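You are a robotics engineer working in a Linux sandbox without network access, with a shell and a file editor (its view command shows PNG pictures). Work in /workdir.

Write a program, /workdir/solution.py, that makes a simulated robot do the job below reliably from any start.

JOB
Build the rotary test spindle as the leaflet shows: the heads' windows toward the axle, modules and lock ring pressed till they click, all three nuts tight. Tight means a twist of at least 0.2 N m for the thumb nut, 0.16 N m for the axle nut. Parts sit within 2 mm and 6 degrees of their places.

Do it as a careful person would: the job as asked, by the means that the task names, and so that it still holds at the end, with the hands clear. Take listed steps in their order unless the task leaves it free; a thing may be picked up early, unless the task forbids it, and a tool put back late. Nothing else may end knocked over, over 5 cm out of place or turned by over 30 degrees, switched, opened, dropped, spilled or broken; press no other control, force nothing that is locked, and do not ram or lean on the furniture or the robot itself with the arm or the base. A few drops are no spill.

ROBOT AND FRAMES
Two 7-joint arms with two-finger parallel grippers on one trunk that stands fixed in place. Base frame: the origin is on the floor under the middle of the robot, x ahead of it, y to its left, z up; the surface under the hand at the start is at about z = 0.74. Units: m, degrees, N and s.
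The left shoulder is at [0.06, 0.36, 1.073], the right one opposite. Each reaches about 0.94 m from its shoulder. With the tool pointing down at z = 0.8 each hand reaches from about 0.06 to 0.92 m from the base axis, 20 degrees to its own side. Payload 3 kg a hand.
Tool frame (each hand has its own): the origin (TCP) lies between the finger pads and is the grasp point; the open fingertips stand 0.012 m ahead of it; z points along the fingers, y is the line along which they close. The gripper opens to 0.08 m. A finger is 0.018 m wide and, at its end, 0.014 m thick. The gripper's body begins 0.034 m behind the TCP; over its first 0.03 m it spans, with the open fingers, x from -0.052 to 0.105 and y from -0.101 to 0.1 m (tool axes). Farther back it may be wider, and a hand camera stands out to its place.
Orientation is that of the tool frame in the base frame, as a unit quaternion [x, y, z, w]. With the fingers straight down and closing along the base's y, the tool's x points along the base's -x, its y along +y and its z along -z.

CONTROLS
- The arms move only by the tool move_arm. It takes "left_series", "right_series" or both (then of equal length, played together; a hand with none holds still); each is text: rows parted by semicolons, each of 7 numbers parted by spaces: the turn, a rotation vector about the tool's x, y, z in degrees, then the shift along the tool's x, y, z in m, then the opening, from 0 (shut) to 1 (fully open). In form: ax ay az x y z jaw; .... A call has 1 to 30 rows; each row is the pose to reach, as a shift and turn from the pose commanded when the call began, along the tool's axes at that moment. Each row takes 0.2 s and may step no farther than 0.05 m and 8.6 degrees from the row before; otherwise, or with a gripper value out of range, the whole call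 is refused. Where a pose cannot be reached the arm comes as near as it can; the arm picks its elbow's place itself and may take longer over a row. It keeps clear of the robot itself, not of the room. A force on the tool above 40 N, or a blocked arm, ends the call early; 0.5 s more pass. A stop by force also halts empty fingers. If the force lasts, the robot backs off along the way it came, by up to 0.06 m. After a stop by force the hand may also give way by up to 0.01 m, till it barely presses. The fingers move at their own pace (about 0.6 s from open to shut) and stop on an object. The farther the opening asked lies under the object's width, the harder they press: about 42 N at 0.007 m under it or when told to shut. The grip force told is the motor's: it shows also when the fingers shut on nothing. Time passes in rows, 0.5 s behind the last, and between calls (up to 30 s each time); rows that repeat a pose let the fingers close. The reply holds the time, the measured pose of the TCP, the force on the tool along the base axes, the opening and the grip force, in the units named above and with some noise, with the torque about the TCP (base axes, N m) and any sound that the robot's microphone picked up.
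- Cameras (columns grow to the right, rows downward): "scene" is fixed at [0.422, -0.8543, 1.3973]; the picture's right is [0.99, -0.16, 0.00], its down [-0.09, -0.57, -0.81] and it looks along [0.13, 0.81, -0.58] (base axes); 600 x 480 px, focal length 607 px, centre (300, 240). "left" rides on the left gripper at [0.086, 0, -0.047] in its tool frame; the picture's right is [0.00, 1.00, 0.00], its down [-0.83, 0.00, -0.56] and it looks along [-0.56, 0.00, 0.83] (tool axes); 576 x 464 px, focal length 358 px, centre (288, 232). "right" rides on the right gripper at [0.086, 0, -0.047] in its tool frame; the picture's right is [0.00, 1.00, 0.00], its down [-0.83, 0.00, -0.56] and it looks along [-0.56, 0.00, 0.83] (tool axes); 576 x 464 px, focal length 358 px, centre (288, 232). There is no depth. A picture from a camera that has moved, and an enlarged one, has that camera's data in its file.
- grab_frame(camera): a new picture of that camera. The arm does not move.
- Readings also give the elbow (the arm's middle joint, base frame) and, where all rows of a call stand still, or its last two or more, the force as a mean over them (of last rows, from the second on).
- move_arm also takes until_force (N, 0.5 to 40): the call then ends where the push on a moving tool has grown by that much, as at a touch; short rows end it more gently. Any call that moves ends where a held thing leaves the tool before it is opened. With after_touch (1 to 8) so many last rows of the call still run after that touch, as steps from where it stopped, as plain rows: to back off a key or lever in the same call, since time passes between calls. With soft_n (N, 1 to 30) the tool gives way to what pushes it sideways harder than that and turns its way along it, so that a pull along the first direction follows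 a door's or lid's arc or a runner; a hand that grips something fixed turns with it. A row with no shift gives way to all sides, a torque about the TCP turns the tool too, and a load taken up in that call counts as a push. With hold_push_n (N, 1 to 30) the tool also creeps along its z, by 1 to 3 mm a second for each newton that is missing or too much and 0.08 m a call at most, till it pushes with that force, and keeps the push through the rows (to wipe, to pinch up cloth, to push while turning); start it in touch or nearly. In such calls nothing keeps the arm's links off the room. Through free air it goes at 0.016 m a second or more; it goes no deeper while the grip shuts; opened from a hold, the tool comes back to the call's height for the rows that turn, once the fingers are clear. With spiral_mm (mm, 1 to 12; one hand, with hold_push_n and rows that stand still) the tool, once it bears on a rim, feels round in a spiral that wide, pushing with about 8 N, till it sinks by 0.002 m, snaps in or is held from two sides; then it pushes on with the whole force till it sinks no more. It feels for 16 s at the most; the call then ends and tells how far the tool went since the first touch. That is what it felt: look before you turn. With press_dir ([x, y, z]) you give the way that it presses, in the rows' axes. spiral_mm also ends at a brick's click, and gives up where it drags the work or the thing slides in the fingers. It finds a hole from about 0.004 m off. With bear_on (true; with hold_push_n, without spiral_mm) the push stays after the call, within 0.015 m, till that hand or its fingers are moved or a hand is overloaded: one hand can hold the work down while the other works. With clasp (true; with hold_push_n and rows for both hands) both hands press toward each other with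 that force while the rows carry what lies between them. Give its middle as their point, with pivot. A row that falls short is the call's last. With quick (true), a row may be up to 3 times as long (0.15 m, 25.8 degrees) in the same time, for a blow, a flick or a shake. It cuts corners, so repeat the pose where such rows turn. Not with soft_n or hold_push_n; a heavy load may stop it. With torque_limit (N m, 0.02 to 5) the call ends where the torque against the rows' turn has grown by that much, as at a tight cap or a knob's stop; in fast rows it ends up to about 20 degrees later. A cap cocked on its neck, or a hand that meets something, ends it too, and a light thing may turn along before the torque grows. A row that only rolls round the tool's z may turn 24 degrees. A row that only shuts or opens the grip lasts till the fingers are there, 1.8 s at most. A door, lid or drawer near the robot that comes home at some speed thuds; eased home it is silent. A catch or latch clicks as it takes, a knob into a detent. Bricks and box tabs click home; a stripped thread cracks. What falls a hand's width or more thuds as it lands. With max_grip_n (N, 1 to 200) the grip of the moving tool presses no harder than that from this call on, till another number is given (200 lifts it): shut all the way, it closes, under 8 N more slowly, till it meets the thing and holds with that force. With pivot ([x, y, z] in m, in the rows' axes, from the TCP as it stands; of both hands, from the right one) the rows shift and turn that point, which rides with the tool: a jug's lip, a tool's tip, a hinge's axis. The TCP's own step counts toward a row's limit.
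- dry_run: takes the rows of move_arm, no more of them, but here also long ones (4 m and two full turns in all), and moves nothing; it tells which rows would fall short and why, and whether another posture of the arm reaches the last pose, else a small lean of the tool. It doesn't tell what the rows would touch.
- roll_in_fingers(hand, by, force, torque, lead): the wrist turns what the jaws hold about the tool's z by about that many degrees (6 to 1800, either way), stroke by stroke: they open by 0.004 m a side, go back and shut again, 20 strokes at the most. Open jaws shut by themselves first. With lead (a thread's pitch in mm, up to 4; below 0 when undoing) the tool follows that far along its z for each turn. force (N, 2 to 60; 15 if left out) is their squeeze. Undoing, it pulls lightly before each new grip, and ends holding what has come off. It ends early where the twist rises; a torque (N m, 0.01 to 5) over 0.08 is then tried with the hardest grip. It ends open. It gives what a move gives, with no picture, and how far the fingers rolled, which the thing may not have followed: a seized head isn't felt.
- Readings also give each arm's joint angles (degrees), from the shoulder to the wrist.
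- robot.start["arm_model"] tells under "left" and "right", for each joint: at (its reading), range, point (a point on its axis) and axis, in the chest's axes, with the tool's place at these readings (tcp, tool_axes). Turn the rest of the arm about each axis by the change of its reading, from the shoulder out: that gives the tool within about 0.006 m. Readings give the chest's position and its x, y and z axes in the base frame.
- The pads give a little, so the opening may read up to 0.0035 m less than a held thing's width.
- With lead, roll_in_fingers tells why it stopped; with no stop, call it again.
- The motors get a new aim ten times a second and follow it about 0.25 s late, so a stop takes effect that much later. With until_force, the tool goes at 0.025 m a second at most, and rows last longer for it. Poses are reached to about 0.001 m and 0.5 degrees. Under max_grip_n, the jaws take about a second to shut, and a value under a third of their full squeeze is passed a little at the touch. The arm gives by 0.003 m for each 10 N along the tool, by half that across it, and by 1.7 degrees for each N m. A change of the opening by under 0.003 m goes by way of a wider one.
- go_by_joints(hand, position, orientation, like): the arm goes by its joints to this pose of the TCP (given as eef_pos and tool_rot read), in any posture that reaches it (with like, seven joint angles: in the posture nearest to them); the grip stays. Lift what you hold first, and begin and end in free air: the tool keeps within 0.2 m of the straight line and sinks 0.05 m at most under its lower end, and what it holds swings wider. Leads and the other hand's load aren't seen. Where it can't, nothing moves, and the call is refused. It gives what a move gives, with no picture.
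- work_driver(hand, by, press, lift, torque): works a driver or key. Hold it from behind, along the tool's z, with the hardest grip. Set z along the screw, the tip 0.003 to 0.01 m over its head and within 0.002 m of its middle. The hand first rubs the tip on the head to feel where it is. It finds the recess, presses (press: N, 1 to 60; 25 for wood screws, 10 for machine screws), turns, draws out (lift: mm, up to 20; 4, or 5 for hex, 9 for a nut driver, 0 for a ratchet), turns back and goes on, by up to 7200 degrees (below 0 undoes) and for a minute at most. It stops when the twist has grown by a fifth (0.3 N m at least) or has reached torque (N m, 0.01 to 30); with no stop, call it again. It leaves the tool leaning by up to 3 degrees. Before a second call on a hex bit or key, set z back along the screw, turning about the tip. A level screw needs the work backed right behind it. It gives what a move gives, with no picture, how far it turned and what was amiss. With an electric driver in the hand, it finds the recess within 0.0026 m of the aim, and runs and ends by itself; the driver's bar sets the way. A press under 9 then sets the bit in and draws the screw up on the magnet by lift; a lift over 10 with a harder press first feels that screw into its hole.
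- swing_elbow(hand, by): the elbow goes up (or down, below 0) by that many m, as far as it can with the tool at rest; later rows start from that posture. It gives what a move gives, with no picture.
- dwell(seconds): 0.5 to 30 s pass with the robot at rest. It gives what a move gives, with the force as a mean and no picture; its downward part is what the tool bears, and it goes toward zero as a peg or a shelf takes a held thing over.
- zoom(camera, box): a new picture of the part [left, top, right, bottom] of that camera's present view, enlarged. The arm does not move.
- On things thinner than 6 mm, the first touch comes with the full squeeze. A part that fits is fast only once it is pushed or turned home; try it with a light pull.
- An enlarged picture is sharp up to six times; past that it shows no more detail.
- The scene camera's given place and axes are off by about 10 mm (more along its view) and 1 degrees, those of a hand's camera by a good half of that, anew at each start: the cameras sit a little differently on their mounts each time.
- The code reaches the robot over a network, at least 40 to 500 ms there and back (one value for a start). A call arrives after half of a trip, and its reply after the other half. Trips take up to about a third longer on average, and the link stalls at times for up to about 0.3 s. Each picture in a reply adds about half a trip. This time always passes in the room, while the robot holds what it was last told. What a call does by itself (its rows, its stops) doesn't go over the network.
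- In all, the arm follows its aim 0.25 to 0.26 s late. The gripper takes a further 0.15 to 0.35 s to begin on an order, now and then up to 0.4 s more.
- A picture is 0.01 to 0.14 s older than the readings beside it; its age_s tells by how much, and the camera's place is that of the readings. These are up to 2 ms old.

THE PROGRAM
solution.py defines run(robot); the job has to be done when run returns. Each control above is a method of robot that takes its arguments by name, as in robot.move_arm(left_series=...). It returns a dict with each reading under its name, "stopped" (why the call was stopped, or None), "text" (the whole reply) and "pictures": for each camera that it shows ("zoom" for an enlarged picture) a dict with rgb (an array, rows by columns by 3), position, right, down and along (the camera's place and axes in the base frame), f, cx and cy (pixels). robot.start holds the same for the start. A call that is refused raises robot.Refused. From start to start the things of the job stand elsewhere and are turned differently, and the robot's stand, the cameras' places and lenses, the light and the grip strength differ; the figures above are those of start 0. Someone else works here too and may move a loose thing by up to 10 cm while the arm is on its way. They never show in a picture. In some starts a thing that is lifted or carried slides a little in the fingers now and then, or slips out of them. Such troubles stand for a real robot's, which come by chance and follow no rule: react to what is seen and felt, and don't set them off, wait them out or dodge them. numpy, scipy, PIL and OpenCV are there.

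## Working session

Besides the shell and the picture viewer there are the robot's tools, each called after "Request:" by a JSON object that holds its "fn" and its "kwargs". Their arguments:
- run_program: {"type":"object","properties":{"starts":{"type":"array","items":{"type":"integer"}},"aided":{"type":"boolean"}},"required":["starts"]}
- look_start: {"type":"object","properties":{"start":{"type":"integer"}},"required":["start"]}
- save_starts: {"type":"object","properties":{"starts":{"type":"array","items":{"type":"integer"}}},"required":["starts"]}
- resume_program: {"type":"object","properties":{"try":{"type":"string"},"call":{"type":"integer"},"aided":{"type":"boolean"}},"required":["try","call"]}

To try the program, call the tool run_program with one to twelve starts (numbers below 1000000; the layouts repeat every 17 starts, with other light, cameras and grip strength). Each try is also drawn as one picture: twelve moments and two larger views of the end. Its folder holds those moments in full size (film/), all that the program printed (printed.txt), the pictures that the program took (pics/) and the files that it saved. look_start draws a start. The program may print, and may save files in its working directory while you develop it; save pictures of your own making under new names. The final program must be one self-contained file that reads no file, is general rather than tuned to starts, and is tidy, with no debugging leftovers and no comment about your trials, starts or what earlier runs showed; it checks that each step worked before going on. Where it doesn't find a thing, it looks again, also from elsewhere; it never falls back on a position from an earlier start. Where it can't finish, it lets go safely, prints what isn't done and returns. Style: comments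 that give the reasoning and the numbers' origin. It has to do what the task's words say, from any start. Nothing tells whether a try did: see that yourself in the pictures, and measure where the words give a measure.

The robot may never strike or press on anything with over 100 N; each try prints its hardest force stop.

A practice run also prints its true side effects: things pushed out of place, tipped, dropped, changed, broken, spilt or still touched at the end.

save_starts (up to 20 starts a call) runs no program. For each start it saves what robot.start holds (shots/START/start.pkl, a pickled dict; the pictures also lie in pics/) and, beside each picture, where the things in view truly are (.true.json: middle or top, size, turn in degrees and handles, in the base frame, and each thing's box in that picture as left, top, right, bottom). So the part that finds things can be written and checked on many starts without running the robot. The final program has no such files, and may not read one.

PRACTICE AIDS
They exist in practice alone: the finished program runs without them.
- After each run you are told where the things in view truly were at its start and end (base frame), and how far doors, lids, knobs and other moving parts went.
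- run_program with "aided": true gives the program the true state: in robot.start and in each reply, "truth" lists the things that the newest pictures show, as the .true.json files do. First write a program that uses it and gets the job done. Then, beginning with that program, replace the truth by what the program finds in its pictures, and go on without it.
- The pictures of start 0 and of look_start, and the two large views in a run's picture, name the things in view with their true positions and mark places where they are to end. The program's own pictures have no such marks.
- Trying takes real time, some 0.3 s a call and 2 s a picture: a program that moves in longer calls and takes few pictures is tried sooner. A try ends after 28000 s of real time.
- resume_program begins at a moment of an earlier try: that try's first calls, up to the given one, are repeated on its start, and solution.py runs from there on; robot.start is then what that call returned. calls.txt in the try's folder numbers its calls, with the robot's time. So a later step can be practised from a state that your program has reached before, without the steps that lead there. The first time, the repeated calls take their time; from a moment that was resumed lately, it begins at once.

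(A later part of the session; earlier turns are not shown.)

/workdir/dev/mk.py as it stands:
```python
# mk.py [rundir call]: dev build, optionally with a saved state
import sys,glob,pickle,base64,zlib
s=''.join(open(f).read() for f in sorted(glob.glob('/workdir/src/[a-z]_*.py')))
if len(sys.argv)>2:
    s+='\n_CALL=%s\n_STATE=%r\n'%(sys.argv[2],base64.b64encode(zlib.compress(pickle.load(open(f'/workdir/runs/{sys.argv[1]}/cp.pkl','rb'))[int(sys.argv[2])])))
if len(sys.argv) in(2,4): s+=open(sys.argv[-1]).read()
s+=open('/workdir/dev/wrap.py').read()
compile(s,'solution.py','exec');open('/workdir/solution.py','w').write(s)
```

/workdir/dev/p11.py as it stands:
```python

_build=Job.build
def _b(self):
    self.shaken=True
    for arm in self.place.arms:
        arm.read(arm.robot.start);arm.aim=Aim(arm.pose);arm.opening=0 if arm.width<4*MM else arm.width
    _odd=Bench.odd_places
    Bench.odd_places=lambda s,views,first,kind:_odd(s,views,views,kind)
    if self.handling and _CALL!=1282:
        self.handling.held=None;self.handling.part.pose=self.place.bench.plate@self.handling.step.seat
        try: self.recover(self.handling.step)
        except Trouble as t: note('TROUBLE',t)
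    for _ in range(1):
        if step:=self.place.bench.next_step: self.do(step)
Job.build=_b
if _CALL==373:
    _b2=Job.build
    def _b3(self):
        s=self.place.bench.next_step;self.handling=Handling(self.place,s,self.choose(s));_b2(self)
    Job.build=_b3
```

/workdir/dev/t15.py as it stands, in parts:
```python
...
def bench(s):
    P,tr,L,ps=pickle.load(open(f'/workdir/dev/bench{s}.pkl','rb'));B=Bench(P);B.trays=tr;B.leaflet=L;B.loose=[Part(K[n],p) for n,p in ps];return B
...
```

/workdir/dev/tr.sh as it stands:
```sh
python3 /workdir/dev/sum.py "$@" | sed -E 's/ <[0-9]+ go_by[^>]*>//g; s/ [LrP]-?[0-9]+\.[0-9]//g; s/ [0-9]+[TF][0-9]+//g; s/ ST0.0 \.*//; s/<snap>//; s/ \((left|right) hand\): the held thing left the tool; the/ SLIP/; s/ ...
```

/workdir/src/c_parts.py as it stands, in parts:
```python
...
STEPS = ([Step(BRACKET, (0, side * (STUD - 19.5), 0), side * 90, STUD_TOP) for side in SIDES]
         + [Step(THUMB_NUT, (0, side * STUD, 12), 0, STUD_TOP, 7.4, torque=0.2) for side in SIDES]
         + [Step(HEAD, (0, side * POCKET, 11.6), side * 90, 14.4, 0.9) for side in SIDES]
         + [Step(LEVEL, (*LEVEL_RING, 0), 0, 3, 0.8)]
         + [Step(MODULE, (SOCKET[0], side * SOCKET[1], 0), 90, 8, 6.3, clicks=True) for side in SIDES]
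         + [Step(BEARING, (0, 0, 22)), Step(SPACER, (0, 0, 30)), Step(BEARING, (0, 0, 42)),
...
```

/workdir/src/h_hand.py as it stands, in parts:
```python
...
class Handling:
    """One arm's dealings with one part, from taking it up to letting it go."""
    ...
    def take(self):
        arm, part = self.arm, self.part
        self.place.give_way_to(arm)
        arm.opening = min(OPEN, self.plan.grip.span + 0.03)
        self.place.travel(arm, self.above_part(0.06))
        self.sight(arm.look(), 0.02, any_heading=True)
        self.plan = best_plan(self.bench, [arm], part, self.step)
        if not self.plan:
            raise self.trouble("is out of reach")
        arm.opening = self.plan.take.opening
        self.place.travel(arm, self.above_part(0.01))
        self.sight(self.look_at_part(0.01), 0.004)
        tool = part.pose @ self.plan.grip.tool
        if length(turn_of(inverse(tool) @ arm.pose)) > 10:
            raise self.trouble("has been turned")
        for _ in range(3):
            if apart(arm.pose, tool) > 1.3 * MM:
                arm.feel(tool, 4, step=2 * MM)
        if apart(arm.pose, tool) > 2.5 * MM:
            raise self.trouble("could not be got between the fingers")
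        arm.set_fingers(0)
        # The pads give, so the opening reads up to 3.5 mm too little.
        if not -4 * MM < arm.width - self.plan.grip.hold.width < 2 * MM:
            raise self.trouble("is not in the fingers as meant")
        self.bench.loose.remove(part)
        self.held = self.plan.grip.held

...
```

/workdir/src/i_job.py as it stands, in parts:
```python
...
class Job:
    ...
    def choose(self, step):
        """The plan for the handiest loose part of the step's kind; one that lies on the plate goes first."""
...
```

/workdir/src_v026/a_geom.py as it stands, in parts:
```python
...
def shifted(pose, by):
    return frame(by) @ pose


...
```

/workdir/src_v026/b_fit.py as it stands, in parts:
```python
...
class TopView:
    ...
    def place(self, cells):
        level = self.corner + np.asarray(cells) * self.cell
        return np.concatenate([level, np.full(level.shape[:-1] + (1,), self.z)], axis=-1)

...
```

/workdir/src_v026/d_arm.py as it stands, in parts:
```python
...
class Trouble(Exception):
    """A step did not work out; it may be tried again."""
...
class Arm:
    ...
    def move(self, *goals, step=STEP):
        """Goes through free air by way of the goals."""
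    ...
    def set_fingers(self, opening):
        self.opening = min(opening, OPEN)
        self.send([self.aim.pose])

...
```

Request:
{"fn": "resume_program", "kwargs": {"try": "026_start32", "call": 1282}}

```text
start 32: the program ran to its end; ended at 3361 s after 126 calls; force stops 0; side effects: none; picture: runs/029_start32/film.png
truly, at the start (base frame, m): head bracket middle [0.365, 0.142, 0.747], turned -96.0 degrees; read head middle [0.704, 0.046, 0.749], turned -135.0 degrees; ball bearing middle [0.623, -0.339, 0.748], turned 17.0 degrees; head bracket middle [0.835, 0.187, 0.747], turned 57.0 degrees; read head middle [0.508, 0.299, 0.745], turned -2.0 degrees; ball bearing middle [0.753, -0.18, 0.744], turned 8.0 degrees; bubble level middle [0.777, 0.258, 0.746], turned 154.0 degrees; bearing spacer middle [0.431, -0.123, 0.746], turned 124.0 degrees; spindle hub middle [0.763, -0.469, 0.757], turned -171.0 degrees; code disc middle [0.655, -0.46, 0.75], turned -90.0 degrees; thumb nut middle [0.683, 0.189, 0.751], turned 3.0 degrees; interface module middle [0.568, 0.319, 0.756], turned 78.0 degrees; thumb nut middle [0.63, 0.264, 0.751], turned -70.0 degrees; interface module middle [0.651, 0.364, 0.756], turned 110.0 degrees; lock ring middle [0.369, -0.378, 0.745], turned 6.0 degrees; axle nut middle [0.386, -0.308, 0.749], turned -37.0 degrees
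truly, at the end (base frame, m): head bracket middle [0.607, -0.059, 0.763], turned 91.0 degrees; read head middle [0.609, -0.164, 0.773], turned -89.0 degrees; ball bearing middle [0.608, -0.119, 0.782], turned 47.0 degrees; head bracket middle [0.609, -0.18, 0.763], turned -89.0 degrees; read head middle [0.607, -0.074, 0.773], turned 91.0 degrees; ball bearing middle [0.608, -0.119, 0.802], turned 17.0 degrees; bubble level middle [0.561, -0.186, 0.762], turned 64.0 degrees; bearing spacer middle [0.608, -0.119, 0.792], turned 113.0 degrees; spindle hub middle [0.608, -0.119, 0.793], turned 174.0 degrees; code disc middle [0.655, -0.46, 0.75], turned -90.0 degrees; thumb nut middle [0.609, -0.199, 0.775], turned 90.0 degrees; interface module middle [0.657, -0.052, 0.772], turned 91.0 degrees; thumb nut middle [0.607, -0.039, 0.775], turned 15.0 degrees; interface module middle [0.659, -0.184, 0.772], turned 91.0 degrees; lock ring middle [0.369, -0.378, 0.745], turned 6.0 degrees; axle nut middle [0.386, -0.308, 0.749], turned -37.0 degrees
Trying again, as no ball bearing was found.
Not fitted: code disc, lock ring, axle nut.
```

```bash
cd /workdir; sed -i 's/for _ in range(3):/for _ in range(1):/' dev/p11.py; cat >> dev/p11.py <<'E'
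if _CALL==373:
    _b2=Job.build
    def _b3(self):
        s=self.place.bench.next_step;self.handling=Handling(self.place,s,self.choose(s));_b2(self)
    Job.build=_b3
E
python3 dev/mk.py 026_start52 373 dev/p11.py
```

```text
(no output)
```

Request:
{"fn": "resume_program", "kwargs": {"try": "026_start52", "call": 387}}

```text
start 52: the program ran to its end; ended at 880 s after 56 calls; force stops 0; side effects: none; picture: runs/030_start52/film.png
truly, at the start (base frame, m): head bracket middle [0.463, 0.154, 0.747], turned 172.0 degrees; read head middle [0.458, 0.222, 0.745], turned 29.0 degrees; ball bearing middle [0.657, -0.205, 0.748], turned 83.0 degrees; head bracket middle [0.807, 0.36, 0.747], turned 155.0 degrees; read head middle [0.766, 0.008, 0.745], turned 159.0 degrees; ball bearing middle [0.455, -0.014, 0.744], turned 72.0 degrees; bubble level middle [0.566, 0.18, 0.75], turned -171.0 degrees; bearing spacer middle [0.543, -0.107, 0.746], turned -78.0 degrees; spindle hub middle [0.456, 0.065, 0.757], turned 135.0 degrees; code disc middle [0.602, -0.367, 0.75], turned -114.0 degrees; thumb nut middle [0.59, 0.351, 0.751], turned 18.0 degrees; interface module middle [0.65, 0.242, 0.76], turned 16.0 degrees; thumb nut middle [0.752, 0.112, 0.747], turned -60.0 degrees; interface module middle [0.368, 0.111, 0.756], turned -159.0 degrees; lock ring middle [0.532, -0.273, 0.749], turned -155.0 degrees; axle nut middle [0.622, -0.273, 0.753], turned 138.0 degrees
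truly, at the end (base frame, m): head bracket middle [0.607, 0.09, 0.763], turned 90.0 degrees; read head middle [0.608, 0.075, 0.773], turned 90.0 degrees; ball bearing middle [0.657, -0.205, 0.748], turned 83.0 degrees; head bracket middle [0.609, -0.031, 0.763], turned -92.0 degrees; read head middle [0.609, -0.015, 0.773], turned -92.0 degrees; ball bearing middle [0.455, -0.014, 0.744], turned 72.0 degrees; bubble level middle [0.56, -0.037, 0.762], turned 119.0 degrees; bearing spacer middle [0.543, -0.107, 0.746], turned -78.0 degrees; spindle hub middle [0.456, 0.065, 0.757], turned 135.0 degrees; code disc middle [0.602, -0.367, 0.75], turned -114.0 degrees; thumb nut middle [0.607, 0.11, 0.775], turned 108.0 degrees; interface module middle [0.659, -0.036, 0.772], turned -90.0 degrees; thumb nut middle [0.609, -0.05, 0.775], turned -12.0 degrees; interface module middle [0.658, 0.096, 0.772], turned -89.0 degrees; lock ring middle [0.532, -0.273, 0.749], turned -155.0 degrees; axle nut middle [0.622, -0.273, 0.753], turned 138.0 degrees
Not fitted: ball bearing, bearing spacer, ball bearing, spindle hub, code disc, lock ring, axle nut.
```

```bash
cd /workdir; awk '/^47[3-9] |^48[01] /' runs/026_start28/log.txt | cut -c1-100; python3 dev/mk.py 026_start28 472 dev/p11.py
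```

```text
473 move_arm right=3:-0 -0 0 -0.225 -0.044 -25 0 -> t=972.9 p=[560.6,-187.2,804.2] yaw=40.4 z=[-0.3,
474 move_arm right=1:0 0 0 0 0 0 0.355 -> t=974.1 p=[560.7,-187.1,804.1] yaw=40.4 z=[-0.3,-0.1] F=[0
475 move_arm right=3:0 -0 -0 0.057 0.007 -20 0.355 -> t=975.4 p=[561.0,-186.3,824.4] yaw=40.4 z=[-0.
476 move_arm right=1:0 0 0 0 0 0 0 -> t=976.7 p=[561.0,-186.4,824.4] yaw=40.4 z=[-0.3,-0.1] F=[0.1,0
477 move_arm right=3:0 0 0 0 0 0 0 -> t=978.0 p=[561.0,-186.4,824.4] yaw=40.4 z=[-0.3,-0.1] F=[0.1,-
478 move_arm right=1:0 0 0 0.125 -0.169 -0.09 0 -> t=978.8 p=[560.5,-187.3,824.4] yaw=40.4 z=[-0.3,-
479 move_arm right=1:0 0 0 0 0 0 0.075 -> t=980.1 p=[560.6,-187.3,824.4] yaw=40.4 z=[-0.3,-0.1] F=[-
480 move_arm right=3:-0 -0 -0 0.079 0.008 -25.85 0.075 -> t=981.4 p=[560.7,-187.7,849.8] yaw=40.4 z=
481 move_arm right=13:7.892 7.798 -88.37 -0.66 -5.407 -27.18 1 -> t=984.7 p=[564.9,-191.2,876.6] yaw
```

Request:
{"fn": "resume_program", "kwargs": {"try": "026_start28", "call": 480}}

```text
start 28: the program ran to its end; ended at 1081 s after 53 calls; force stops 0; side effects: none; picture: runs/031_start28/film.png
truly, at the start (base frame, m): head bracket middle [0.827, 0.201, 0.747], turned 108.0 degrees; read head middle [0.709, 0.146, 0.749], turned -110.0 degrees; ball bearing middle [0.732, -0.094, 0.744], turned -58.0 degrees; head bracket middle [0.6, 0.264, 0.751], turned -151.0 degrees; read head middle [0.722, -0.024, 0.745], turned -22.0 degrees; ball bearing middle [0.439, -0.052, 0.744], turned -61.0 degrees; bubble level middle [0.47, 0.169, 0.746], turned -158.0 degrees; bearing spacer middle [0.545, -0.518, 0.75], turned 127.0 degrees; spindle hub middle [0.35, -0.348, 0.757], turned -98.0 degrees; code disc middle [0.658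, -0.46, 0.75], turned -90.0 degrees; thumb nut middle [0.715, 0.099, 0.751], turned 63.0 degrees; interface module middle [0.635, 0.177, 0.76], turned -1.0 degrees; thumb nut middle [0.656, 0.079, 0.751], turned 144.0 degrees; interface module middle [0.863, 0.07, 0.756], turned 127.0 degrees; lock ring middle [0.559, -0.419, 0.749], turned -81.0 degrees; axle nut middle [0.447, -0.186, 0.749], turned -138.0 degrees
truly, at the end (base frame, m): head bracket middle [0.609, -0.18, 0.763], turned -89.0 degrees; read head middle [0.609, -0.165, 0.773], turned -89.0 degrees; ball bearing middle [0.732, -0.094, 0.744], turned -58.0 degrees; head bracket middle [0.608, -0.059, 0.763], turned 91.0 degrees; bubble level middle [0.561, -0.186, 0.762], turned 180.0 degrees; bearing spacer middle [0.545, -0.518, 0.75], turned 127.0 degrees; spindle hub middle [0.35, -0.348, 0.757], turned -98.0 degrees; code disc middle [0.658, -0.46, 0.75], turned -90.0 degrees; thumb nut middle [0.61, -0.2, 0.775], turned -79.0 degrees; interface module middle [0.635, 0.177, 0.76], turned -1.0 degrees; thumb nut middle [0.608, -0.04, 0.775], turned -117.0 degrees; interface module middle [0.863, 0.07, 0.756], turned 127.0 degrees; lock ring middle [0.559, -0.419, 0.749], turned -81.0 degrees; axle nut middle [0.447, -0.186, 0.749], turned -138.0 degrees; kitting tray middle [0.628, -0.405, 0.744], turned -90.0 degrees
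Not fitted: interface module, interface module, ball bearing, bearing spacer, ball bearing, spindle hub, code disc, lock ring, axle nut.
```

```bash
cd /workdir; cat > dev/p12.py <<'E'

_DROPS=[];_RNG=[]
_sits=Handling.sits_true
def _st(self):
    if not _RNG: _RNG.append(np.random.default_rng(int(self.arm.focal*100+self.arm.pose[0,3]*1e5)))
    r=_RNG[0]
    if r.random()<(0.55 if STEPS.index(self.step)>8 else 0.3) and self.step not in _DROPS and len(_DROPS)<=STEPS.index(self.step)/2.6+0.5:
        _DROPS.append(self.step)
        arm=self.arm;arm.move(shifted(arm.aim.pose,(*r.normal(0,r.choice([0.002,0.005,0.009]),2),0.001)))
        arm.set_fingers(arm.width+0.008);arm.set_fingers(0)
        raise Trouble('DROP')
    return _sits(self)
Handling.sits_true=_st
_print=print
def print(*a,**k):
    if k or not str(a[0]).startswith('Trying'): _print(*a,**k)
E
python3 dev/mk.py dev/p12.py; cp -r src src_v032
```

```text
(no output)
```

Request:
{"fn": "run_program", "kwargs": {"starts": [34,37,38,39,40,41,42,43,44,45]}}

```text
start 34: the program ran to its end; ended at 3666 s after 1186 calls; force stops 0; side effects: none; picture: runs/032_start34/film.png
truly, at the start (base frame, m): head bracket middle [0.412, 0.232, 0.747], turned 21.0 degrees; read head middle [0.662, 0.191, 0.749], turned -97.0 degrees; ball bearing middle [0.516, -0.366, 0.744], turned -91.0 degrees; head bracket middle [0.681, 0.15, 0.751], turned 7.0 degrees; read head middle [0.794, -0.125, 0.745], turned 145.0 degrees; ball bearing middle [0.545, 0.034, 0.744], turned -45.0 degrees; bubble level middle [0.707, 0.206, 0.75], turned -179.0 degrees; bearing spacer middle [0.689, -0.244, 0.75], turned 21.0 degrees; spindle hub middle [0.617, -0.283, 0.761], turned -90.0 degrees;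 code disc middle [0.705, -0.36, 0.75], turned -90.0 degrees; thumb nut middle [0.792, 0.083, 0.747], turned 0.0 degrees; interface module middle [0.596, 0.253, 0.76], turned -63.0 degrees; thumb nut middle [0.837, 0.354, 0.747], turned 75.0 degrees; interface module middle [0.837, 0.279, 0.756], turned -4.0 degrees; lock ring middle [0.827, -0.289, 0.745], turned 12.0 degrees; axle nut middle [0.454, -0.225, 0.749], turned -35.0 degrees
truly, at the end (base frame, m): head bracket middle [0.659, 0.04, 0.763], turned 90.0 degrees; read head middle [0.658, 0.025, 0.773], turned 90.0 degrees; ball bearing middle [0.659, -0.02, 0.782], turned -70.0 degrees; head bracket middle [0.659, -0.08, 0.763], turned -90.0 degrees; read head middle [0.658, -0.065, 0.773], turned -90.0 degrees; ball bearing middle [0.659, -0.02, 0.802], turned 31.0 degrees; bubble level middle [0.61, -0.086, 0.762], turned 101.0 degrees; spindle hub middle [0.642, -0.022, 0.812], turned -81.0 degrees; code disc middle [0.705, -0.36, 0.75], turned -90.0 degrees; thumb nut middle [0.658, -0.1, 0.775], turned 50.0 degrees; interface module middle [0.709, 0.046, 0.772], turned -90.0 degrees; thumb nut middle [0.659, 0.06, 0.775], turned 156.0 degrees; interface module middle [0.708, -0.086, 0.772], turned -90.0 degrees; lock ring middle [0.827, -0.289, 0.745], turned 12.0 degrees; axle nut middle [0.454, -0.225, 0.749], turned -35.0 degrees; kitting tray middle [0.675, -0.305, 0.744], turned -90.0 degrees
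Stopped, as no spindle hub was found.
Not fitted: spindle hub, code disc, lock ring, axle nut.

start 37: the program ran to its end; ended at 4447 s after 1455 calls; force stops 0; side effects: none; picture: runs/032_start37/film.png
truly, at the start (base frame, m): head bracket middle [0.434, 0.433, 0.747], turned 91.0 degrees; read head middle [0.615, 0.382, 0.749], turned 149.0 degrees; ball bearing middle [0.446, -0.203, 0.744], turned -179.0 degrees; head bracket middle [0.418, 0.203, 0.747], turned -91.0 degrees; read head middle [0.788, -0.064, 0.745], turned -156.0 degrees; ball bearing middle [0.492, -0.14, 0.744], turned -44.0 degrees; bubble level middle [0.494, 0.158, 0.746], turned -133.0 degrees; bearing spacer middle [0.758, -0.138, 0.75], turned -143.0 degrees; spindle hub middle [0.915, -0.258, 0.757], turned 110.0 degrees; code disc middle [0.648, -0.263, 0.75], turned 108.0 degrees; thumb nut middle [0.507, -0.006, 0.747], turned 8.0 degrees; interface module middle [0.731, 0.2, 0.76], turned 169.0 degrees; thumb nut middle [0.665, 0.307, 0.751], turned 63.0 degrees; interface module middle [0.802, 0.492, 0.756], turned 167.0 degrees; lock ring middle [0.43, -0.293, 0.745], turned -147.0 degrees; axle nut middle [0.442, -0.021, 0.749], turned 170.0 degrees
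truly, at the end (base frame, m): head bracket middle [0.658, 0.09, 0.763], turned 90.0 degrees; read head middle [0.658, 0.075, 0.773], turned 90.0 degrees; ball bearing middle [0.659, 0.029, 0.782], turned 4.0 degrees; head bracket middle [0.659, -0.031, 0.763], turned -90.0 degrees; read head middle [0.659, -0.016, 0.773], turned -90.0 degrees; ball bearing middle [0.659, 0.029, 0.802], turned -34.0 degrees; bubble level middle [0.611, -0.037, 0.762], turned 159.0 degrees; bearing spacer middle [0.659, 0.029, 0.792], turned -128.0 degrees; spindle hub middle [0.664, 0.044, 0.812], turned 163.0 degrees; code disc middle [0.648, -0.263, 0.75], turned 108.0 degrees; thumb nut middle [0.658, 0.11, 0.775], turned 141.0 degrees; interface module middle [0.708, 0.096, 0.772], turned 90.0 degrees; thumb nut middle [0.659, -0.05, 0.775], turned 133.0 degrees; interface module middle [0.709, -0.036, 0.772], turned 90.0 degrees; lock ring middle [0.43, -0.293, 0.745], turned -147.0 degrees; axle nut middle [0.442, -0.021, 0.749], turned 170.0 degrees
Stopped, as no spindle hub was found.
Not fitted: spindle hub, code disc, lock ring, axle nut.

start 38: the program ran to its end; ended at 3359 s after 1343 calls; force stops 0; side effects: none; picture: runs/032_start38/film.png
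truly, at the start (base frame, m): head bracket middle [0.454, -0.011, 0.747], turned -156.0 degrees; read head middle [0.684, 0.145, 0.749], turned 144.0 degrees; ball bearing middle [0.5, -0.141, 0.744], turned 112.0 degrees; head bracket middle [0.44, 0.133, 0.747], turned -97.0 degrees; read head middle [0.816, 0.04, 0.745], turned 94.0 degrees; ball bearing middle [0.825, -0.434, 0.744], turned -5.0 degrees; bubble level middle [0.51, -0.081, 0.746], turned -27.0 degrees; bearing spacer middle [0.67, -0.343, 0.75], turned -174.0 degrees; spindle hub middle [0.471, -0.235, 0.757], turned 23.0 degrees; code disc middle [0.705, -0.46, 0.75], turned -90.0 degrees; thumb nut middle [0.882, 0.272, 0.747], turned 106.0 degrees; interface module middle [0.685, 0.246, 0.76], turned -151.0 degrees; thumb nut middle [0.539, -0.015, 0.747], turned -118.0 degrees; interface module middle [0.817, 0.214, 0.756], turned 152.0 degrees; lock ring middle [0.456, -0.351, 0.745], turned -64.0 degrees; axle nut middle [0.447, -0.494, 0.749], turned -76.0 degrees
truly, at the end (base frame, m): head bracket middle [0.659, -0.061, 0.763], turned 90.0 degrees; read head middle [0.66, -0.076, 0.773], turned 90.0 degrees; head bracket middle [0.66, -0.181, 0.763], turned -90.0 degrees; read head middle [0.66, -0.166, 0.773], turned -90.0 degrees; ball bearing middle [0.66, -0.121, 0.802], turned 66.0 degrees; bubble level middle [0.612, -0.187, 0.762], turned -60.0 degrees; spindle hub middle [0.659, -0.12, 0.793], turned 20.0 degrees; code disc middle [0.659, -0.121, 0.786], turned 41.0 degrees; thumb nut middle [0.66, -0.201, 0.775], turned 140.0 degrees; interface module middle [0.709, -0.055, 0.772], turned 91.0 degrees; thumb nut middle [0.659, -0.041, 0.775], turned -9.0 degrees; interface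 module middle [0.71, -0.187, 0.772], turned 90.0 degrees; lock ring middle [0.659, -0.12, 0.798], turned -41.0 degrees; axle nut middle [0.659, -0.121, 0.816], turned -75.0 degrees; kitting tray middle [0.675, -0.405, 0.744], turned -90.0 degrees
The spindle is built.

start 39: the program ran to its end; ended at 2050 s after 804 calls; force stops 0; side effects: none; picture: runs/032_start39/film.png
truly, at the start (base frame, m): head bracket middle [0.82, 0.43, 0.747], turned 143.0 degrees; read head middle [0.58, 0.464, 0.745], turned -129.0 degrees; ball bearing middle [0.714, -0.106, 0.744], turned 86.0 degrees; head bracket middle [0.658, 0.349, 0.751], turned -58.0 degrees; read head middle [0.802, 0.362, 0.745], turned 34.0 degrees; ball bearing middle [0.597, 0.163, 0.744], turned 45.0 degrees; bubble level middle [0.376, 0.248, 0.746], turned 73.0 degrees; bearing spacer middle [0.715, 0.003, 0.746], turned -24.0 degrees; spindle hub middle [0.444, -0.074, 0.757], turned 96.0 degrees; code disc middle [0.666, -0.349, 0.75], turned -94.0 degrees; thumb nut middle [0.892, 0.26, 0.747], turned 33.0 degrees; interface module middle [0.812, 0.291, 0.756], turned -134.0 degrees; thumb nut middle [0.511, 0.431, 0.749], turned 35.0 degrees; interface module middle [0.566, 0.307, 0.76], turned -119.0 degrees; lock ring middle [0.387, -0.161, 0.745], turned -154.0 degrees; axle nut middle [0.561, -0.279, 0.753], turned 175.0 degrees
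truly, at the end (base frame, m): head bracket middle [0.607, 0.092, 0.763], turned 90.0 degrees; read head middle [0.606, -0.013, 0.773], turned -90.0 degrees; ball bearing middle [0.714, -0.106, 0.744], turned 86.0 degrees; head bracket middle [0.606, -0.029, 0.763], turned -90.0 degrees; read head middle [0.607, 0.076, 0.773], turned 90.0 degrees; ball bearing middle [0.597, 0.163, 0.744], turned 45.0 degrees; bubble level middle [0.591, 0.017, 0.762], turned 143.0 degrees; bearing spacer middle [0.715, 0.003, 0.746], turned -24.0 degrees; spindle hub middle [0.444, -0.074, 0.757], turned 96.0 degrees; code disc middle [0.666, -0.349, 0.75], turned -94.0 degrees; thumb nut middle [0.606, -0.049, 0.775], turned 145.0 degrees; interface module middle [0.812, 0.291, 0.756], turned -134.0 degrees; thumb nut middle [0.608, 0.111, 0.775], turned 95.0 degrees; interface module middle [0.566, 0.307, 0.76], turned -119.0 degrees; lock ring middle [0.387, -0.161, 0.745], turned -154.0 degrees; axle nut middle [0.561, -0.279, 0.753], turned 175.0 degrees
Stopped, as the bubble level has been turned.
Not fitted: bubble level, interface module, interface module, ball bearing, bearing spacer, ball bearing, spindle hub, code disc, lock ring, axle nut.

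start 40: the program ran to its end; ended at 4542 s after 1492 calls; force stops 0; side effects: none; picture: runs/032_start40/film.png
truly, at the start (base frame, m): head bracket middle [0.557, 0.078, 0.751], turned -25.0 degrees; read head middle [0.763, 0.125, 0.745], turned -107.0 degrees; ball bearing middle [0.473, -0.097, 0.744], turned -69.0 degrees; head bracket middle [0.576, 0.267, 0.747], turned 54.0 degrees; read head middle [0.555, 0.009, 0.749], turned -136.0 degrees; ball bearing middle [0.586, -0.418, 0.748], turned -164.0 degrees; bubble level middle [0.624, 0.064, 0.75], turned 114.0 degrees; bearing spacer middle [0.734, -0.207, 0.746], turned 124.0 degrees; spindle hub middle [0.374, -0.193, 0.757], turned 92.0 degrees; code disc middle [0.655, -0.51, 0.75], turned -90.0 degrees; thumb nut middle [0.669, 0.161, 0.751], turned 15.0 degrees; interface module middle [0.444, 0.073, 0.756], turned -42.0 degrees; thumb nut middle [0.396, 0.098, 0.747], turned 59.0 degrees; interface module middle [0.549, 0.33, 0.756], turned -67.0 degrees; lock ring middle [0.389, -0.386, 0.745], turned 37.0 degrees; axle nut middle [0.807, -0.484, 0.749], turned -7.0 degrees
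truly, at the end (base frame, m): head bracket middle [0.608, -0.111, 0.763], turned 90.0 degrees; read head middle [0.609, -0.216, 0.773], turned -89.0 degrees; ball bearing middle [0.609, -0.171, 0.782], turned -89.0 degrees; head bracket middle [0.609, -0.231, 0.763], turned -89.0 degrees; read head middle [0.608, -0.126, 0.773], turned 89.0 degrees; ball bearing middle [0.609, -0.171, 0.802], turned -145.0 degrees; bubble level middle [0.561, -0.237, 0.762], turned 70.0 degrees; bearing spacer middle [0.609, -0.171, 0.792], turned -123.0 degrees; spindle hub middle [0.612, -0.164, 0.813], turned 84.0 degrees; code disc middle [0.655, -0.51, 0.75], turned -90.0 degrees; thumb nut middle [0.609, -0.251, 0.775], turned 99.0 degrees; interface module middle [0.658, -0.105, 0.772], turned -90.0 degrees; thumb nut middle [0.608, -0.091, 0.775], turned 140.0 degrees; interface module middle [0.659, -0.237, 0.772], turned -90.0 degrees; lock ring middle [0.389, -0.386, 0.745], turned 37.0 degrees; axle nut middle [0.807, -0.484, 0.749], turned -7.0 degrees
Stopped, as no spindle hub was found.
Not fitted: spindle hub, code disc, lock ring, axle nut.

start 41: the program ran to its end; ended at 2629 s after 1210 calls; force stops 0; side effects: none; picture: runs/032_start41/film.png
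truly, at the start (base frame, m): head bracket middle [0.759, 0.208, 0.747], turned 76.0 degrees; read head middle [0.713, 0.156, 0.749], turned -155.0 degrees; ball bearing middle [0.732, -0.012, 0.744], turned -94.0 degrees; head bracket middle [0.685, 0.47, 0.747], turned -109.0 degrees; read head middle [0.459, 0.318, 0.745], turned -90.0 degrees; ball bearing middle [0.699, -0.231, 0.744], turned -6.0 degrees; bubble level middle [0.473, 0.166, 0.746], turned 130.0 degrees; bearing spacer middle [0.536, -0.154, 0.746], turned 146.0 degrees; spindle hub middle [0.456, -0.093, 0.757], turned -78.0 degrees; code disc middle [0.562, -0.352, 0.75], turned -86.0 degrees; thumb nut middle [0.55, 0.19, 0.751], turned -69.0 degrees; interface module middle [0.796, 0.366, 0.756], turned -22.0 degrees; thumb nut middle [0.4, 0.293, 0.747], turned -63.0 degrees; interface module middle [0.697, 0.373, 0.76], turned -177.0 degrees; lock ring middle [0.501, -0.463, 0.745], turned -165.0 degrees; axle nut middle [0.708, -0.286, 0.749], turned 83.0 degrees
truly, at the end (base frame, m): head bracket middle [0.61, -0.08, 0.763], turned -89.0 degrees; ball bearing middle [0.608, -0.02, 0.802], turned 145.0 degrees; head bracket middle [0.607, 0.041, 0.763], turned 91.0 degrees; bubble level middle [0.562, -0.087, 0.762], turned -87.0 degrees; spindle hub middle [0.608, -0.019, 0.793], turned -81.0 degrees; code disc middle [0.608, -0.019, 0.786], turned -45.0 degrees; thumb nut middle [0.607, 0.061, 0.775], turned 44.0 degrees; interface module middle [0.66, -0.085, 0.772], turned -89.0 degrees; thumb nut middle [0.61, -0.099, 0.775], turned 142.0 degrees; interface module middle [0.657, 0.047, 0.772], turned 91.0 degrees; lock ring middle [0.608, -0.019, 0.798], turned -110.0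 degrees; axle nut middle [0.608, -0.019, 0.816], turned -103.0 degrees; kitting tray middle [0.528, -0.299, 0.744], turned -86.0 degrees; kitting tray middle [0.625, 0.265, 0.744], turned -90.0 degrees
The spindle is built.

start 42: the program ran to its end; ended at 3474 s after 1076 calls; force stops 0; side effects: none; picture: runs/032_start42/film.png
truly, at the start (base frame, m): head bracket middle [0.589, 0.146, 0.751], turned -47.0 degrees; read head middle [0.738, -0.017, 0.745], turned -34.0 degrees; ball bearing middle [0.449, 0.009, 0.744], turned 3.0 degrees; head bracket middle [0.479, 0.223, 0.751], turned 103.0 degrees; read head middle [0.841, 0.185, 0.745], turned 153.0 degrees; ball bearing middle [0.841, -0.354, 0.744], turned -17.0 degrees; bubble level middle [0.504, -0.049, 0.746], turned -23.0 degrees; bearing spacer middle [0.762, -0.312, 0.746], turned -98.0 degrees; spindle hub middle [0.733, -0.113, 0.757], turned -25.0 degrees; code disc middle [0.608, -0.299, 0.75], turned 69.0 degrees; thumb nut middle [0.715, 0.41, 0.747], turned 107.0 degrees; interface module middle [0.501, 0.316, 0.76], turned -118.0 degrees; thumb nut middle [0.7, 0.064, 0.747], turned -43.0 degrees; interface module middle [0.484, 0.142, 0.76], turned 83.0 degrees; lock ring middle [0.473, -0.161, 0.745], turned -87.0 degrees; axle nut middle [0.57, -0.45, 0.753], turned 172.0 degrees
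truly, at the end (base frame, m): head bracket middle [0.609, -0.008, 0.763], turned 90.0 degrees; read head middle [0.609, -0.024, 0.773], turned 91.0 degrees; ball bearing middle [0.449, 0.009, 0.744], turned 3.0 degrees; head bracket middle [0.609, -0.129, 0.763], turned -89.0 degrees; read head middle [0.609, -0.114, 0.773], turned -89.0 degrees; ball bearing middle [0.841, -0.354, 0.744], turned -17.0 degrees; bubble level middle [0.521, -0.126, 0.746], turned -147.0 degrees; bearing spacer middle [0.762, -0.312, 0.746], turned -98.0 degrees; spindle hub middle [0.733, -0.113, 0.757], turned -25.0 degrees; code disc middle [0.608, -0.299, 0.75], turned 69.0 degrees; thumb nut middle [0.608, 0.011, 0.775], turned -172.0 degrees; interface module middle [0.501, 0.316, 0.76], turned -118.0 degrees; thumb nut middle [0.609, -0.149, 0.775], turned 60.0 degrees; interface module middle [0.484, 0.142, 0.76], turned 83.0 degrees; lock ring middle [0.473, -0.161, 0.745], turned -87.0 degrees; axle nut middle [0.57, -0.45, 0.753], turned 172.0 degrees
Stopped, as no bubble level was found.
Not fitted: bubble level, interface module, interface module, ball bearing, bearing spacer, ball bearing, spindle hub, code disc, lock ring, axle nut.

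start 43: the program ran to its end; ended at 4246 s after 1369 calls; force stops 0; side effects: none; picture: runs/032_start43/film.png
truly, at the start (base frame, m): head bracket middle [0.764, 0.441, 0.747], turned -20.0 degrees; read head middle [0.775, 0.359, 0.745], turned 173.0 degrees; ball bearing middle [0.465, -0.344, 0.744], turned 155.0 degrees; head bracket middle [0.623, 0.308, 0.751], turned 117.0 degrees; read head middle [0.455, 0.065, 0.745], turned 125.0 degrees; ball bearing middle [0.426, -0.164, 0.744], turned 135.0 degrees; bubble level middle [0.68, -0.115, 0.746], turned 55.0 degrees; bearing spacer middle [0.696, -0.206, 0.75], turned -169.0 degrees; spindle hub middle [0.439, -0.074, 0.757], turned -123.0 degrees; code disc middle [0.622, -0.309, 0.75], turned 22.0 degrees; thumb nut middle [0.759, 0.06, 0.747], turned -119.0 degrees; interface module middle [0.549, 0.307, 0.76], turned -102.0 degrees; thumb nut middle [0.45, 0.262, 0.747], turned 122.0 degrees; interface module middle [0.772, 0.145, 0.756], turned 154.0 degrees; lock ring middle [0.357, -0.081, 0.745], turned 15.0 degrees; axle nut middle [0.72, -0.03, 0.749], turned -100.0 degrees
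truly, at the end (base frame, m): head bracket middle [0.607, -0.03, 0.763], turned -90.0 degrees; read head middle [0.608, -0.014, 0.773], turned -90.0 degrees; head bracket middle [0.608, 0.091, 0.763], turned 89.0 degrees; read head middle [0.608, 0.076, 0.774], turned 89.0 degrees; ball bearing middle [0.608, 0.03, 0.802], turned 143.0 degrees; bubble level middle [0.559, -0.036, 0.762], turned -14.0 degrees; spindle hub middle [0.602, 0.031, 0.811], turned -102.0 degrees; code disc middle [0.622, -0.309, 0.75], turned 22.0 degrees; thumb nut middle [0.607, -0.05, 0.775], turned -58.0 degrees; interface module middle [0.658, 0.096, 0.772], turned -91.0 degrees; thumb nut middle [0.608, 0.11, 0.775], turned -132.0 degrees; interface module middle [0.657, -0.036, 0.772], turned 89.0 degrees; lock ring middle [0.357, -0.081, 0.745], turned 15.0 degrees; axle nut middle [0.72, -0.03, 0.749], turned -100.0 degrees; kitting tray middle [0.625, 0.315, 0.744], turned -90.0 degrees; kitting tray middle [0.644, -0.264, 0.744], turned -89.0 degrees
Stopped, as no spindle hub was found.
Not fitted: spindle hub, code disc, lock ring, axle nut.

start 44: the program ran to its end; ended at 5081 s after 1849 calls; force stops 0; side effects: none; picture: runs/032_start44/film.png
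truly, at the start (base frame, m): head bracket middle [0.619, 0.362, 0.751], turned -113.0 degrees; read head middle [0.522, 0.251, 0.749], turned 100.0 degrees; ball bearing middle [0.551, 0.032, 0.744], turned 48.0 degrees; head bracket middle [0.806, 0.361, 0.747], turned 133.0 degrees; read head middle [0.758, 0.168, 0.745], turned -156.0 degrees; ball bearing middle [0.494, 0.058, 0.744], turned 25.0 degrees; bubble level middle [0.545, 0.099, 0.746], turned -153.0 degrees; bearing spacer middle [0.562, -0.298, 0.746], turned -31.0 degrees; spindle hub middle [0.914, -0.207, 0.757], turned 107.0 degrees; code disc middle [0.705, -0.31, 0.75], turned -90.0 degrees; thumb nut middle [0.547, 0.386, 0.751], turned -104.0 degrees; interface module middle [0.608, 0.527, 0.756], turned 54.0 degrees; thumb nut middle [0.865, 0.437, 0.747], turned -163.0 degrees; interface module middle [0.667, 0.48, 0.756], turned -114.0 degrees; lock ring middle [0.497, -0.256, 0.745], turned 155.0 degrees; axle nut middle [0.781, 0.054, 0.749], turned -23.0 degrees
truly, at the end (base frame, m): head bracket middle [0.659, -0.03, 0.763], turned -89.0 degrees; ball bearing middle [0.659, 0.03, 0.802], turned 18.0 degrees; head bracket middle [0.658, 0.091, 0.763], turned 90.0 degrees; read head middle [0.659, -0.014, 0.773], turned -89.0 degrees; bubble level middle [0.611, -0.035, 0.762], turned 140.0 degrees; spindle hub middle [0.658, 0.031, 0.793], turned -165.0 degrees; code disc middle [0.658, 0.031, 0.786], turned -56.0 degrees; thumb nut middle [0.658, 0.111, 0.775], turned -20.0 degrees; interface module middle [0.708, 0.097, 0.772], turned -90.0 degrees; thumb nut middle [0.659, -0.049, 0.775], turned 107.0 degrees; interface module middle [0.709, -0.035, 0.772], turned -90.0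 degrees; lock ring middle [0.658, 0.031, 0.798], turned 180.0 degrees; axle nut middle [0.654, 0.086, 0.79], turned -83.0 degrees; kitting tray middle [0.61, 0.297, 0.744], turned -85.0 degrees; kitting tray middle [0.675, -0.255, 0.744], turned -90.0 degrees
Stopped, as no axle nut was found.
Not fitted: axle nut.

start 45: the program ran to its end; ended at 5761 s after 1880 calls; force stops 0; side effects: none; picture: runs/032_start45/film.png
truly, at the start (base frame, m): head bracket middle [0.827, 0.201, 0.747], turned 108.0 degrees; read head middle [0.709, 0.146, 0.749], turned -110.0 degrees; ball bearing middle [0.732, -0.094, 0.744], turned -58.0 degrees; head bracket middle [0.6, 0.264, 0.751], turned -151.0 degrees; read head middle [0.722, -0.024, 0.745], turned -22.0 degrees; ball bearing middle [0.439, -0.052, 0.744], turned -61.0 degrees; bubble level middle [0.47, 0.169, 0.746], turned -158.0 degrees; bearing spacer middle [0.545, -0.518, 0.75], turned 127.0 degrees; spindle hub middle [0.35, -0.348, 0.757], turned -98.0 degrees; code disc middle [0.658, -0.46, 0.75], turned -90.0 degrees; thumb nut middle [0.715, 0.099, 0.751], turned 63.0 degrees; interface module middle [0.635, 0.177, 0.76], turned -1.0 degrees; thumb nut middle [0.656, 0.079, 0.751], turned 144.0 degrees; interface module middle [0.863, 0.07, 0.756], turned 127.0 degrees; lock ring middle [0.559, -0.419, 0.749], turned -81.0 degrees; axle nut middle [0.447, -0.186, 0.749], turned -138.0 degrees
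truly, at the end (base frame, m): head bracket middle [0.61, -0.18, 0.763], turned -90.0 degrees; read head middle [0.61, -0.164, 0.773], turned -90.0 degrees; ball bearing middle [0.609, -0.12, 0.802], turned -16.0 degrees; head bracket middle [0.608, -0.059, 0.763], turned 91.0 degrees; read head middle [0.608, -0.075, 0.773], turned 91.0 degrees; bubble level middle [0.561, -0.187, 0.762], turned -156.0 degrees; spindle hub middle [0.609, -0.12, 0.793], turned -61.0 degrees; code disc middle [0.608, -0.12, 0.786], turned 75.0 degrees; thumb nut middle [0.61, -0.2, 0.775], turned 157.0 degrees; interface module middle [0.658, -0.053, 0.772], turned 91.0 degrees; thumb nut middle [0.608, -0.04, 0.775], turned -110.0 degrees; interface module middle [0.66, -0.185, 0.772], turned -89.0 degrees; lock ring middle [0.607, -0.139, 0.804], turned -19.0 degrees; axle nut middle [0.447, -0.186, 0.749], turned -138.0 degrees; kitting tray middle [0.628, -0.405, 0.744], turned -90.0 degrees
Stopped, as no lock ring was found.
Not fitted: lock ring, axle nut.
```

```bash
cd /workdir; python3 dev/final.py; sh dev/tr.sh 032 > v/tr32.txt; awk '/^==/{n=0;print;next} /no [a-z ]* was found/{if(++n>2)next} {print}' v/tr32.txt | sed 's/ ?([^)]* 0\.[0-4][0-9])//g; s/!missing [^?]*//' | cut -c1-170
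```

```text
1954         """The part that the pictures show on the step's seat, or None, and whether it is square and all the way down."""
unused {'run', '_'} undefined {'functools', 'cv2', 'refusal', 'np', 'copy', 'mishap', 'Rotation', 'itertools'} 2056 lines
== 032_start34
325 bear !DROP B0.1,0.9
373 bear !DROP B2.8,0.3 ?(737,15,752 t51 0.97)
466 hub !DROP B1.6,0.2 
554 hub !no hub was found 
613 hub !no hub was found 
== 032_start37
61 brac !DROP B13.4,0.4 ?(660,-19,771 t160 0.92)
127 brac B0.0,1.0 !bracket GONE ?(418,90,771 t90 0.88)
282 nut !DROP B-2.8,0.1 ?(630,-33,764 t170 0.92)
364 nut !thumb nut GONE ?(519,60,746 t178 0.88)
590 modu !DROP PL0.1,0.3,0.7 B6.9,0.8
634 bear B0.0,0.9 B0.4,0.9 B-0.1,0.9 !DROP B0.2,0.3 ?(775,176,745 t95 0.51) ?(694,-4,760 t0 0.95)
722 spac B0.1,0.9 B0.1,0.9 B-0.3,0.9 B-0.3,0.9 !DROP B-0.2,0.9
790 hub !DROP B31.8,0.2 
877 hub !no hub was found 
945 hub !no hub was found 
== 032_start38
63 brac !bracket has slipped out of the fingers <@73> ! 1 SLIP B12.1,0.9
358 head <@370> ! 12 SLIP ?(516,4,745 t0 0.96)
535 spac !DROP B-0.7,0.2 ?(509,-139,748 t90 0.99)
655 hub !DROP B35.3,0.2 ?(542,-306,760 t103 0.94)
758 disc !DROP PL0.0,-0.2,0.8 B17.2,0.4 
854 disc !no disc was found 
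920 disc !no disc was found ?(660,-121,802 t156 0.63)
1211 nut !DROP B10.0,0.3 ?(560,-149,749 t0 0.90)
1268 nut B-0.3,0.9 B0.0,1.0 !real time 6115 cpu 939 MB 310 sim 3358
== 032_start39
82 nut !thumb nut GONE ?(511,431,748 t16 0.91)
385 leve !DROP B-2.7,0.3 ?(577,-8,767 t91 0.98)
437 leve !level is not in the fingers as meant ?(584,13,768 t92 0.92)
477 leve !level GONE ?(584,13,767 t92 0.93)
515 leve !level GONE ?(584,13,767 t91 0.88)
555 leve !level GONE ?(584,13,767 t92 0.90)
595 leve !level is not in the fingers as meant ?(590,16,762 t178 0.94)
638 leve !no level can be got at ?(590,17,762 t178 0.96)
666 leve !no level can be got at ?(590,17,762 t178 0.93)
696 leve !no level can be got at ?(591,17,762 t178 0.96)
726 leve !no level can be got at ?(590,17,762 t179 0.94)
756 leve !level is out of reach ?(590,16,762 t179 0.94)
793 leve !level has been turned !real time 4495 cpu 988 MB 319 sim 2049
== 032_start40
152 nut !thumb nut GONE ?(622,187,751 t0 0.90)
263 head !DROP B1.6,0.9
321 head !DROP B1.1,0.9
451 spac !DROP B11.9,0.1 ?(326,-236,745 t90 0.99)
516 spac B0.2,0.9 B1.0,0.9 B-0.2,0.9 B-0.3,1.0 !spacer GONE ?(326,-236,745 t90 0.99)
671 hub !DROP B36.6,0.2 
767 hub !no hub was found ?(613,-164,811 t30 0.59)
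836 hub !no hub was found 
== 032_start41
97 nut !thumb nut GONE ?(448,274,747 t0 0.87)
131 nut B0.4,0.9 B0.3,0.9 !DROP B-3.2,0.0 ?(550,118,748 t14 0.91)
393 leve !DROP B-2.7,0.3 ?(582,-105,762 t179 0.96)
446 leve !level has been turned B-2.4,0.3 ?(582,-105,762 t179 0.95)
492 leve !level has been turned B-2.5,0.3 ?(582,-105,762 t178 0.96)
540 leve !level GONE B-2.6,0.3 ?(582,-105,762 t178 0.94)
691 bear !DROP B0.9,0.3 ?(542,-23,760 t0 0.98)
784 spac !DROP B0.6,0.8
812 bear !DROP B3.2,0.3 ?(505,-75,744 t0 0.99)
874 bear B0.4,0.9 B0.5,0.9 B0.3,0.9 B0.2,0.9 H0.5 <@893> ! 7 SLIP ?(494,-67,744 t0 1.00)
994 ring !DROP B9.3,0.9
1018 ring STAGE <thud> <@1026> ! 18 SLIP ?(446,-30,746 t0 0.93)
1058 ring B0.1,0.9 B0.8,0.9 <@1075> ! 10 SLIP B0.0,0.0 ?(480,-27,746 t0 0.94)
1144 nut B-0.1,1.0 !real time 4170 cpu 496 MB 310 sim 2629
== 032_start42
41 brac !DROP B13.5,0.2 ?(611,-18,774 t22 0.94)
357 leve !DROP B-2.5,0.3 ?(521,-127,746 t179 0.59) ?(521,-126,745 t175 0.59) ?(490,152,750 t107 0.68)
441 leve !no level was found ?(521,-126,745 t177 0.62) ?(521,-126,745 t177 0.54) ?(613,73,754 t121 0.51)
503 leve !no level was found ?(521,-126,745 t179 0.63) ?(616,-151,762 t13 0.52) ?(611,-69,764 t164 0.60) ?(482,153,748 t64 0.65) ?(521,-126,746 t174 0.60)
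614 leve B0.1,0.9 B0.0,0.9 !level has been turned ?(614,-101,763 t122 0.72) ?(489,153,749 t70 0.71) ?(521,-126,746 t176 0.71)
681 leve B-0.2,0.8 B-0.2,0.9 !level has been turned ?(521,-126,746 t177 0.66) ?(564,79,753 t121 0.51)
== 032_start43
41 brac <@51> ! 9 SLIP ?(621,306,751 t0 0.86)
83 brac !bracket GONE ?(607,366,751 t0 0.89)
290 head !DROP B1.3,0.9
338 leve !DROP B-1.9,0.3 ?(563,-18,764 t14 0.95)
498 spac !DROP B-4.2,0.2 ?(405,-37,748 t91 0.99)
549 spac B1.2,0.9 B0.2,0.9 B-0.1,0.9 B0.1,0.9 !spacer GONE ?(405,-37,749 t89 0.98)
670 hub !DROP B23.9,0.3 
756 hub !no hub was found ?(603,31,799 t178 0.53)
817 hub !no hub was found ?(601,33,808 t165 0.53)
== 032_start44
41 brac !DROP B0.3,0.3 ?(660,75,763 t0 0.93)
130 brac !bracket GONE ?(659,311,751 t0 0.92)
272 nut !DROP B8.0,0.1 ?(646,-85,746 t179 0.89)
325 nut B0.5,0.9 !thumb nut could not be got between the fingers !right arm fell short of its goal ?(647,-85,746 t179 0.86)
373 nut B-0.2,0.9 !thumb nut has been turned ?(646,-85,747 t178 0.87)
415 nut B0.3,0.9 !thumb nut has been turned ?(647,-85,746 t179 0.88)
457 nut B0.1,0.9 !thumb nut could not be got between the fingers !right arm fell short of its goal ?(646,-85,746 t178 0.88)
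707 bear !DROP B23.5,0.9
782 spac !DROP B-3.8,0.2 ?(623,12,762 t0 0.91)
877 bear !DROP B2.1,0.3 ?(594,126,760 t0 0.98)
968 hub !DROP B0.3,0.2 ?(751,29,761 t103 0.92)
1042 hub !hub GONE ?(493,33,761 t103 0.88)
1158 nut !DROP B2.3,0.4 ?(688,58,777 t152 0.61) ?(694,30,781 t98 0.60) ?(701,28,772 t56 0.73)
1245 nut !no axle nut was found ?(633,67,770 t96 0.80) ?(696,59,777 t19 0.59) ?(618,61,778 t46 0.56)
1310 nut !no axle nut was found ?(620,34,772 t37 0.55) ?(701,21,768 t6 0.74) ?(629,-2,771 t62 0.76)
== 032_start45
41 brac !DROP B5.8,0.2 ?(612,-67,774 t23 0.93)
339 leve !DROP B-2.4,0.3 ?(601,-200,761 t160 0.65) ?(510,-131,746 t178 0.82)
407 leve B0.5,0.9 B0.3,0.9 !level has been turned ?(510,-131,746 t178 0.81)
451 leve B0.4,0.9 B0.1,0.9 !level has been turned ?(510,-131,746 t177 0.84)
515 leve !level GONE ?(442,32,751 t88 0.93)
555 leve B0.0,0.9 B-0.1,0.9 !left arm fell short of its goal ?(442,32,751 t91 0.91)
647 modu !DROP B4.2,0.3 ?(633,-41,773 t33 0.84)
699 modu !module GONE B3.2,0.3 ?(633,-42,772 t33 0.88)
742 modu !module GONE B3.3,0.3 ?(632,-41,772 t33 0.87)
841 modu !DROP PL-0.3,0.3,0.8 B3.1,0.5 ?(659,-193,776 t21 0.88)
1025 disc !DROP B3.6,0.3 ?(575,-114,799 t48 0.93)
1116 ring !DROP B-1.7,0.1 
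1204 ring !no lock ring was found 
1272 ring !no lock ring was found 
```

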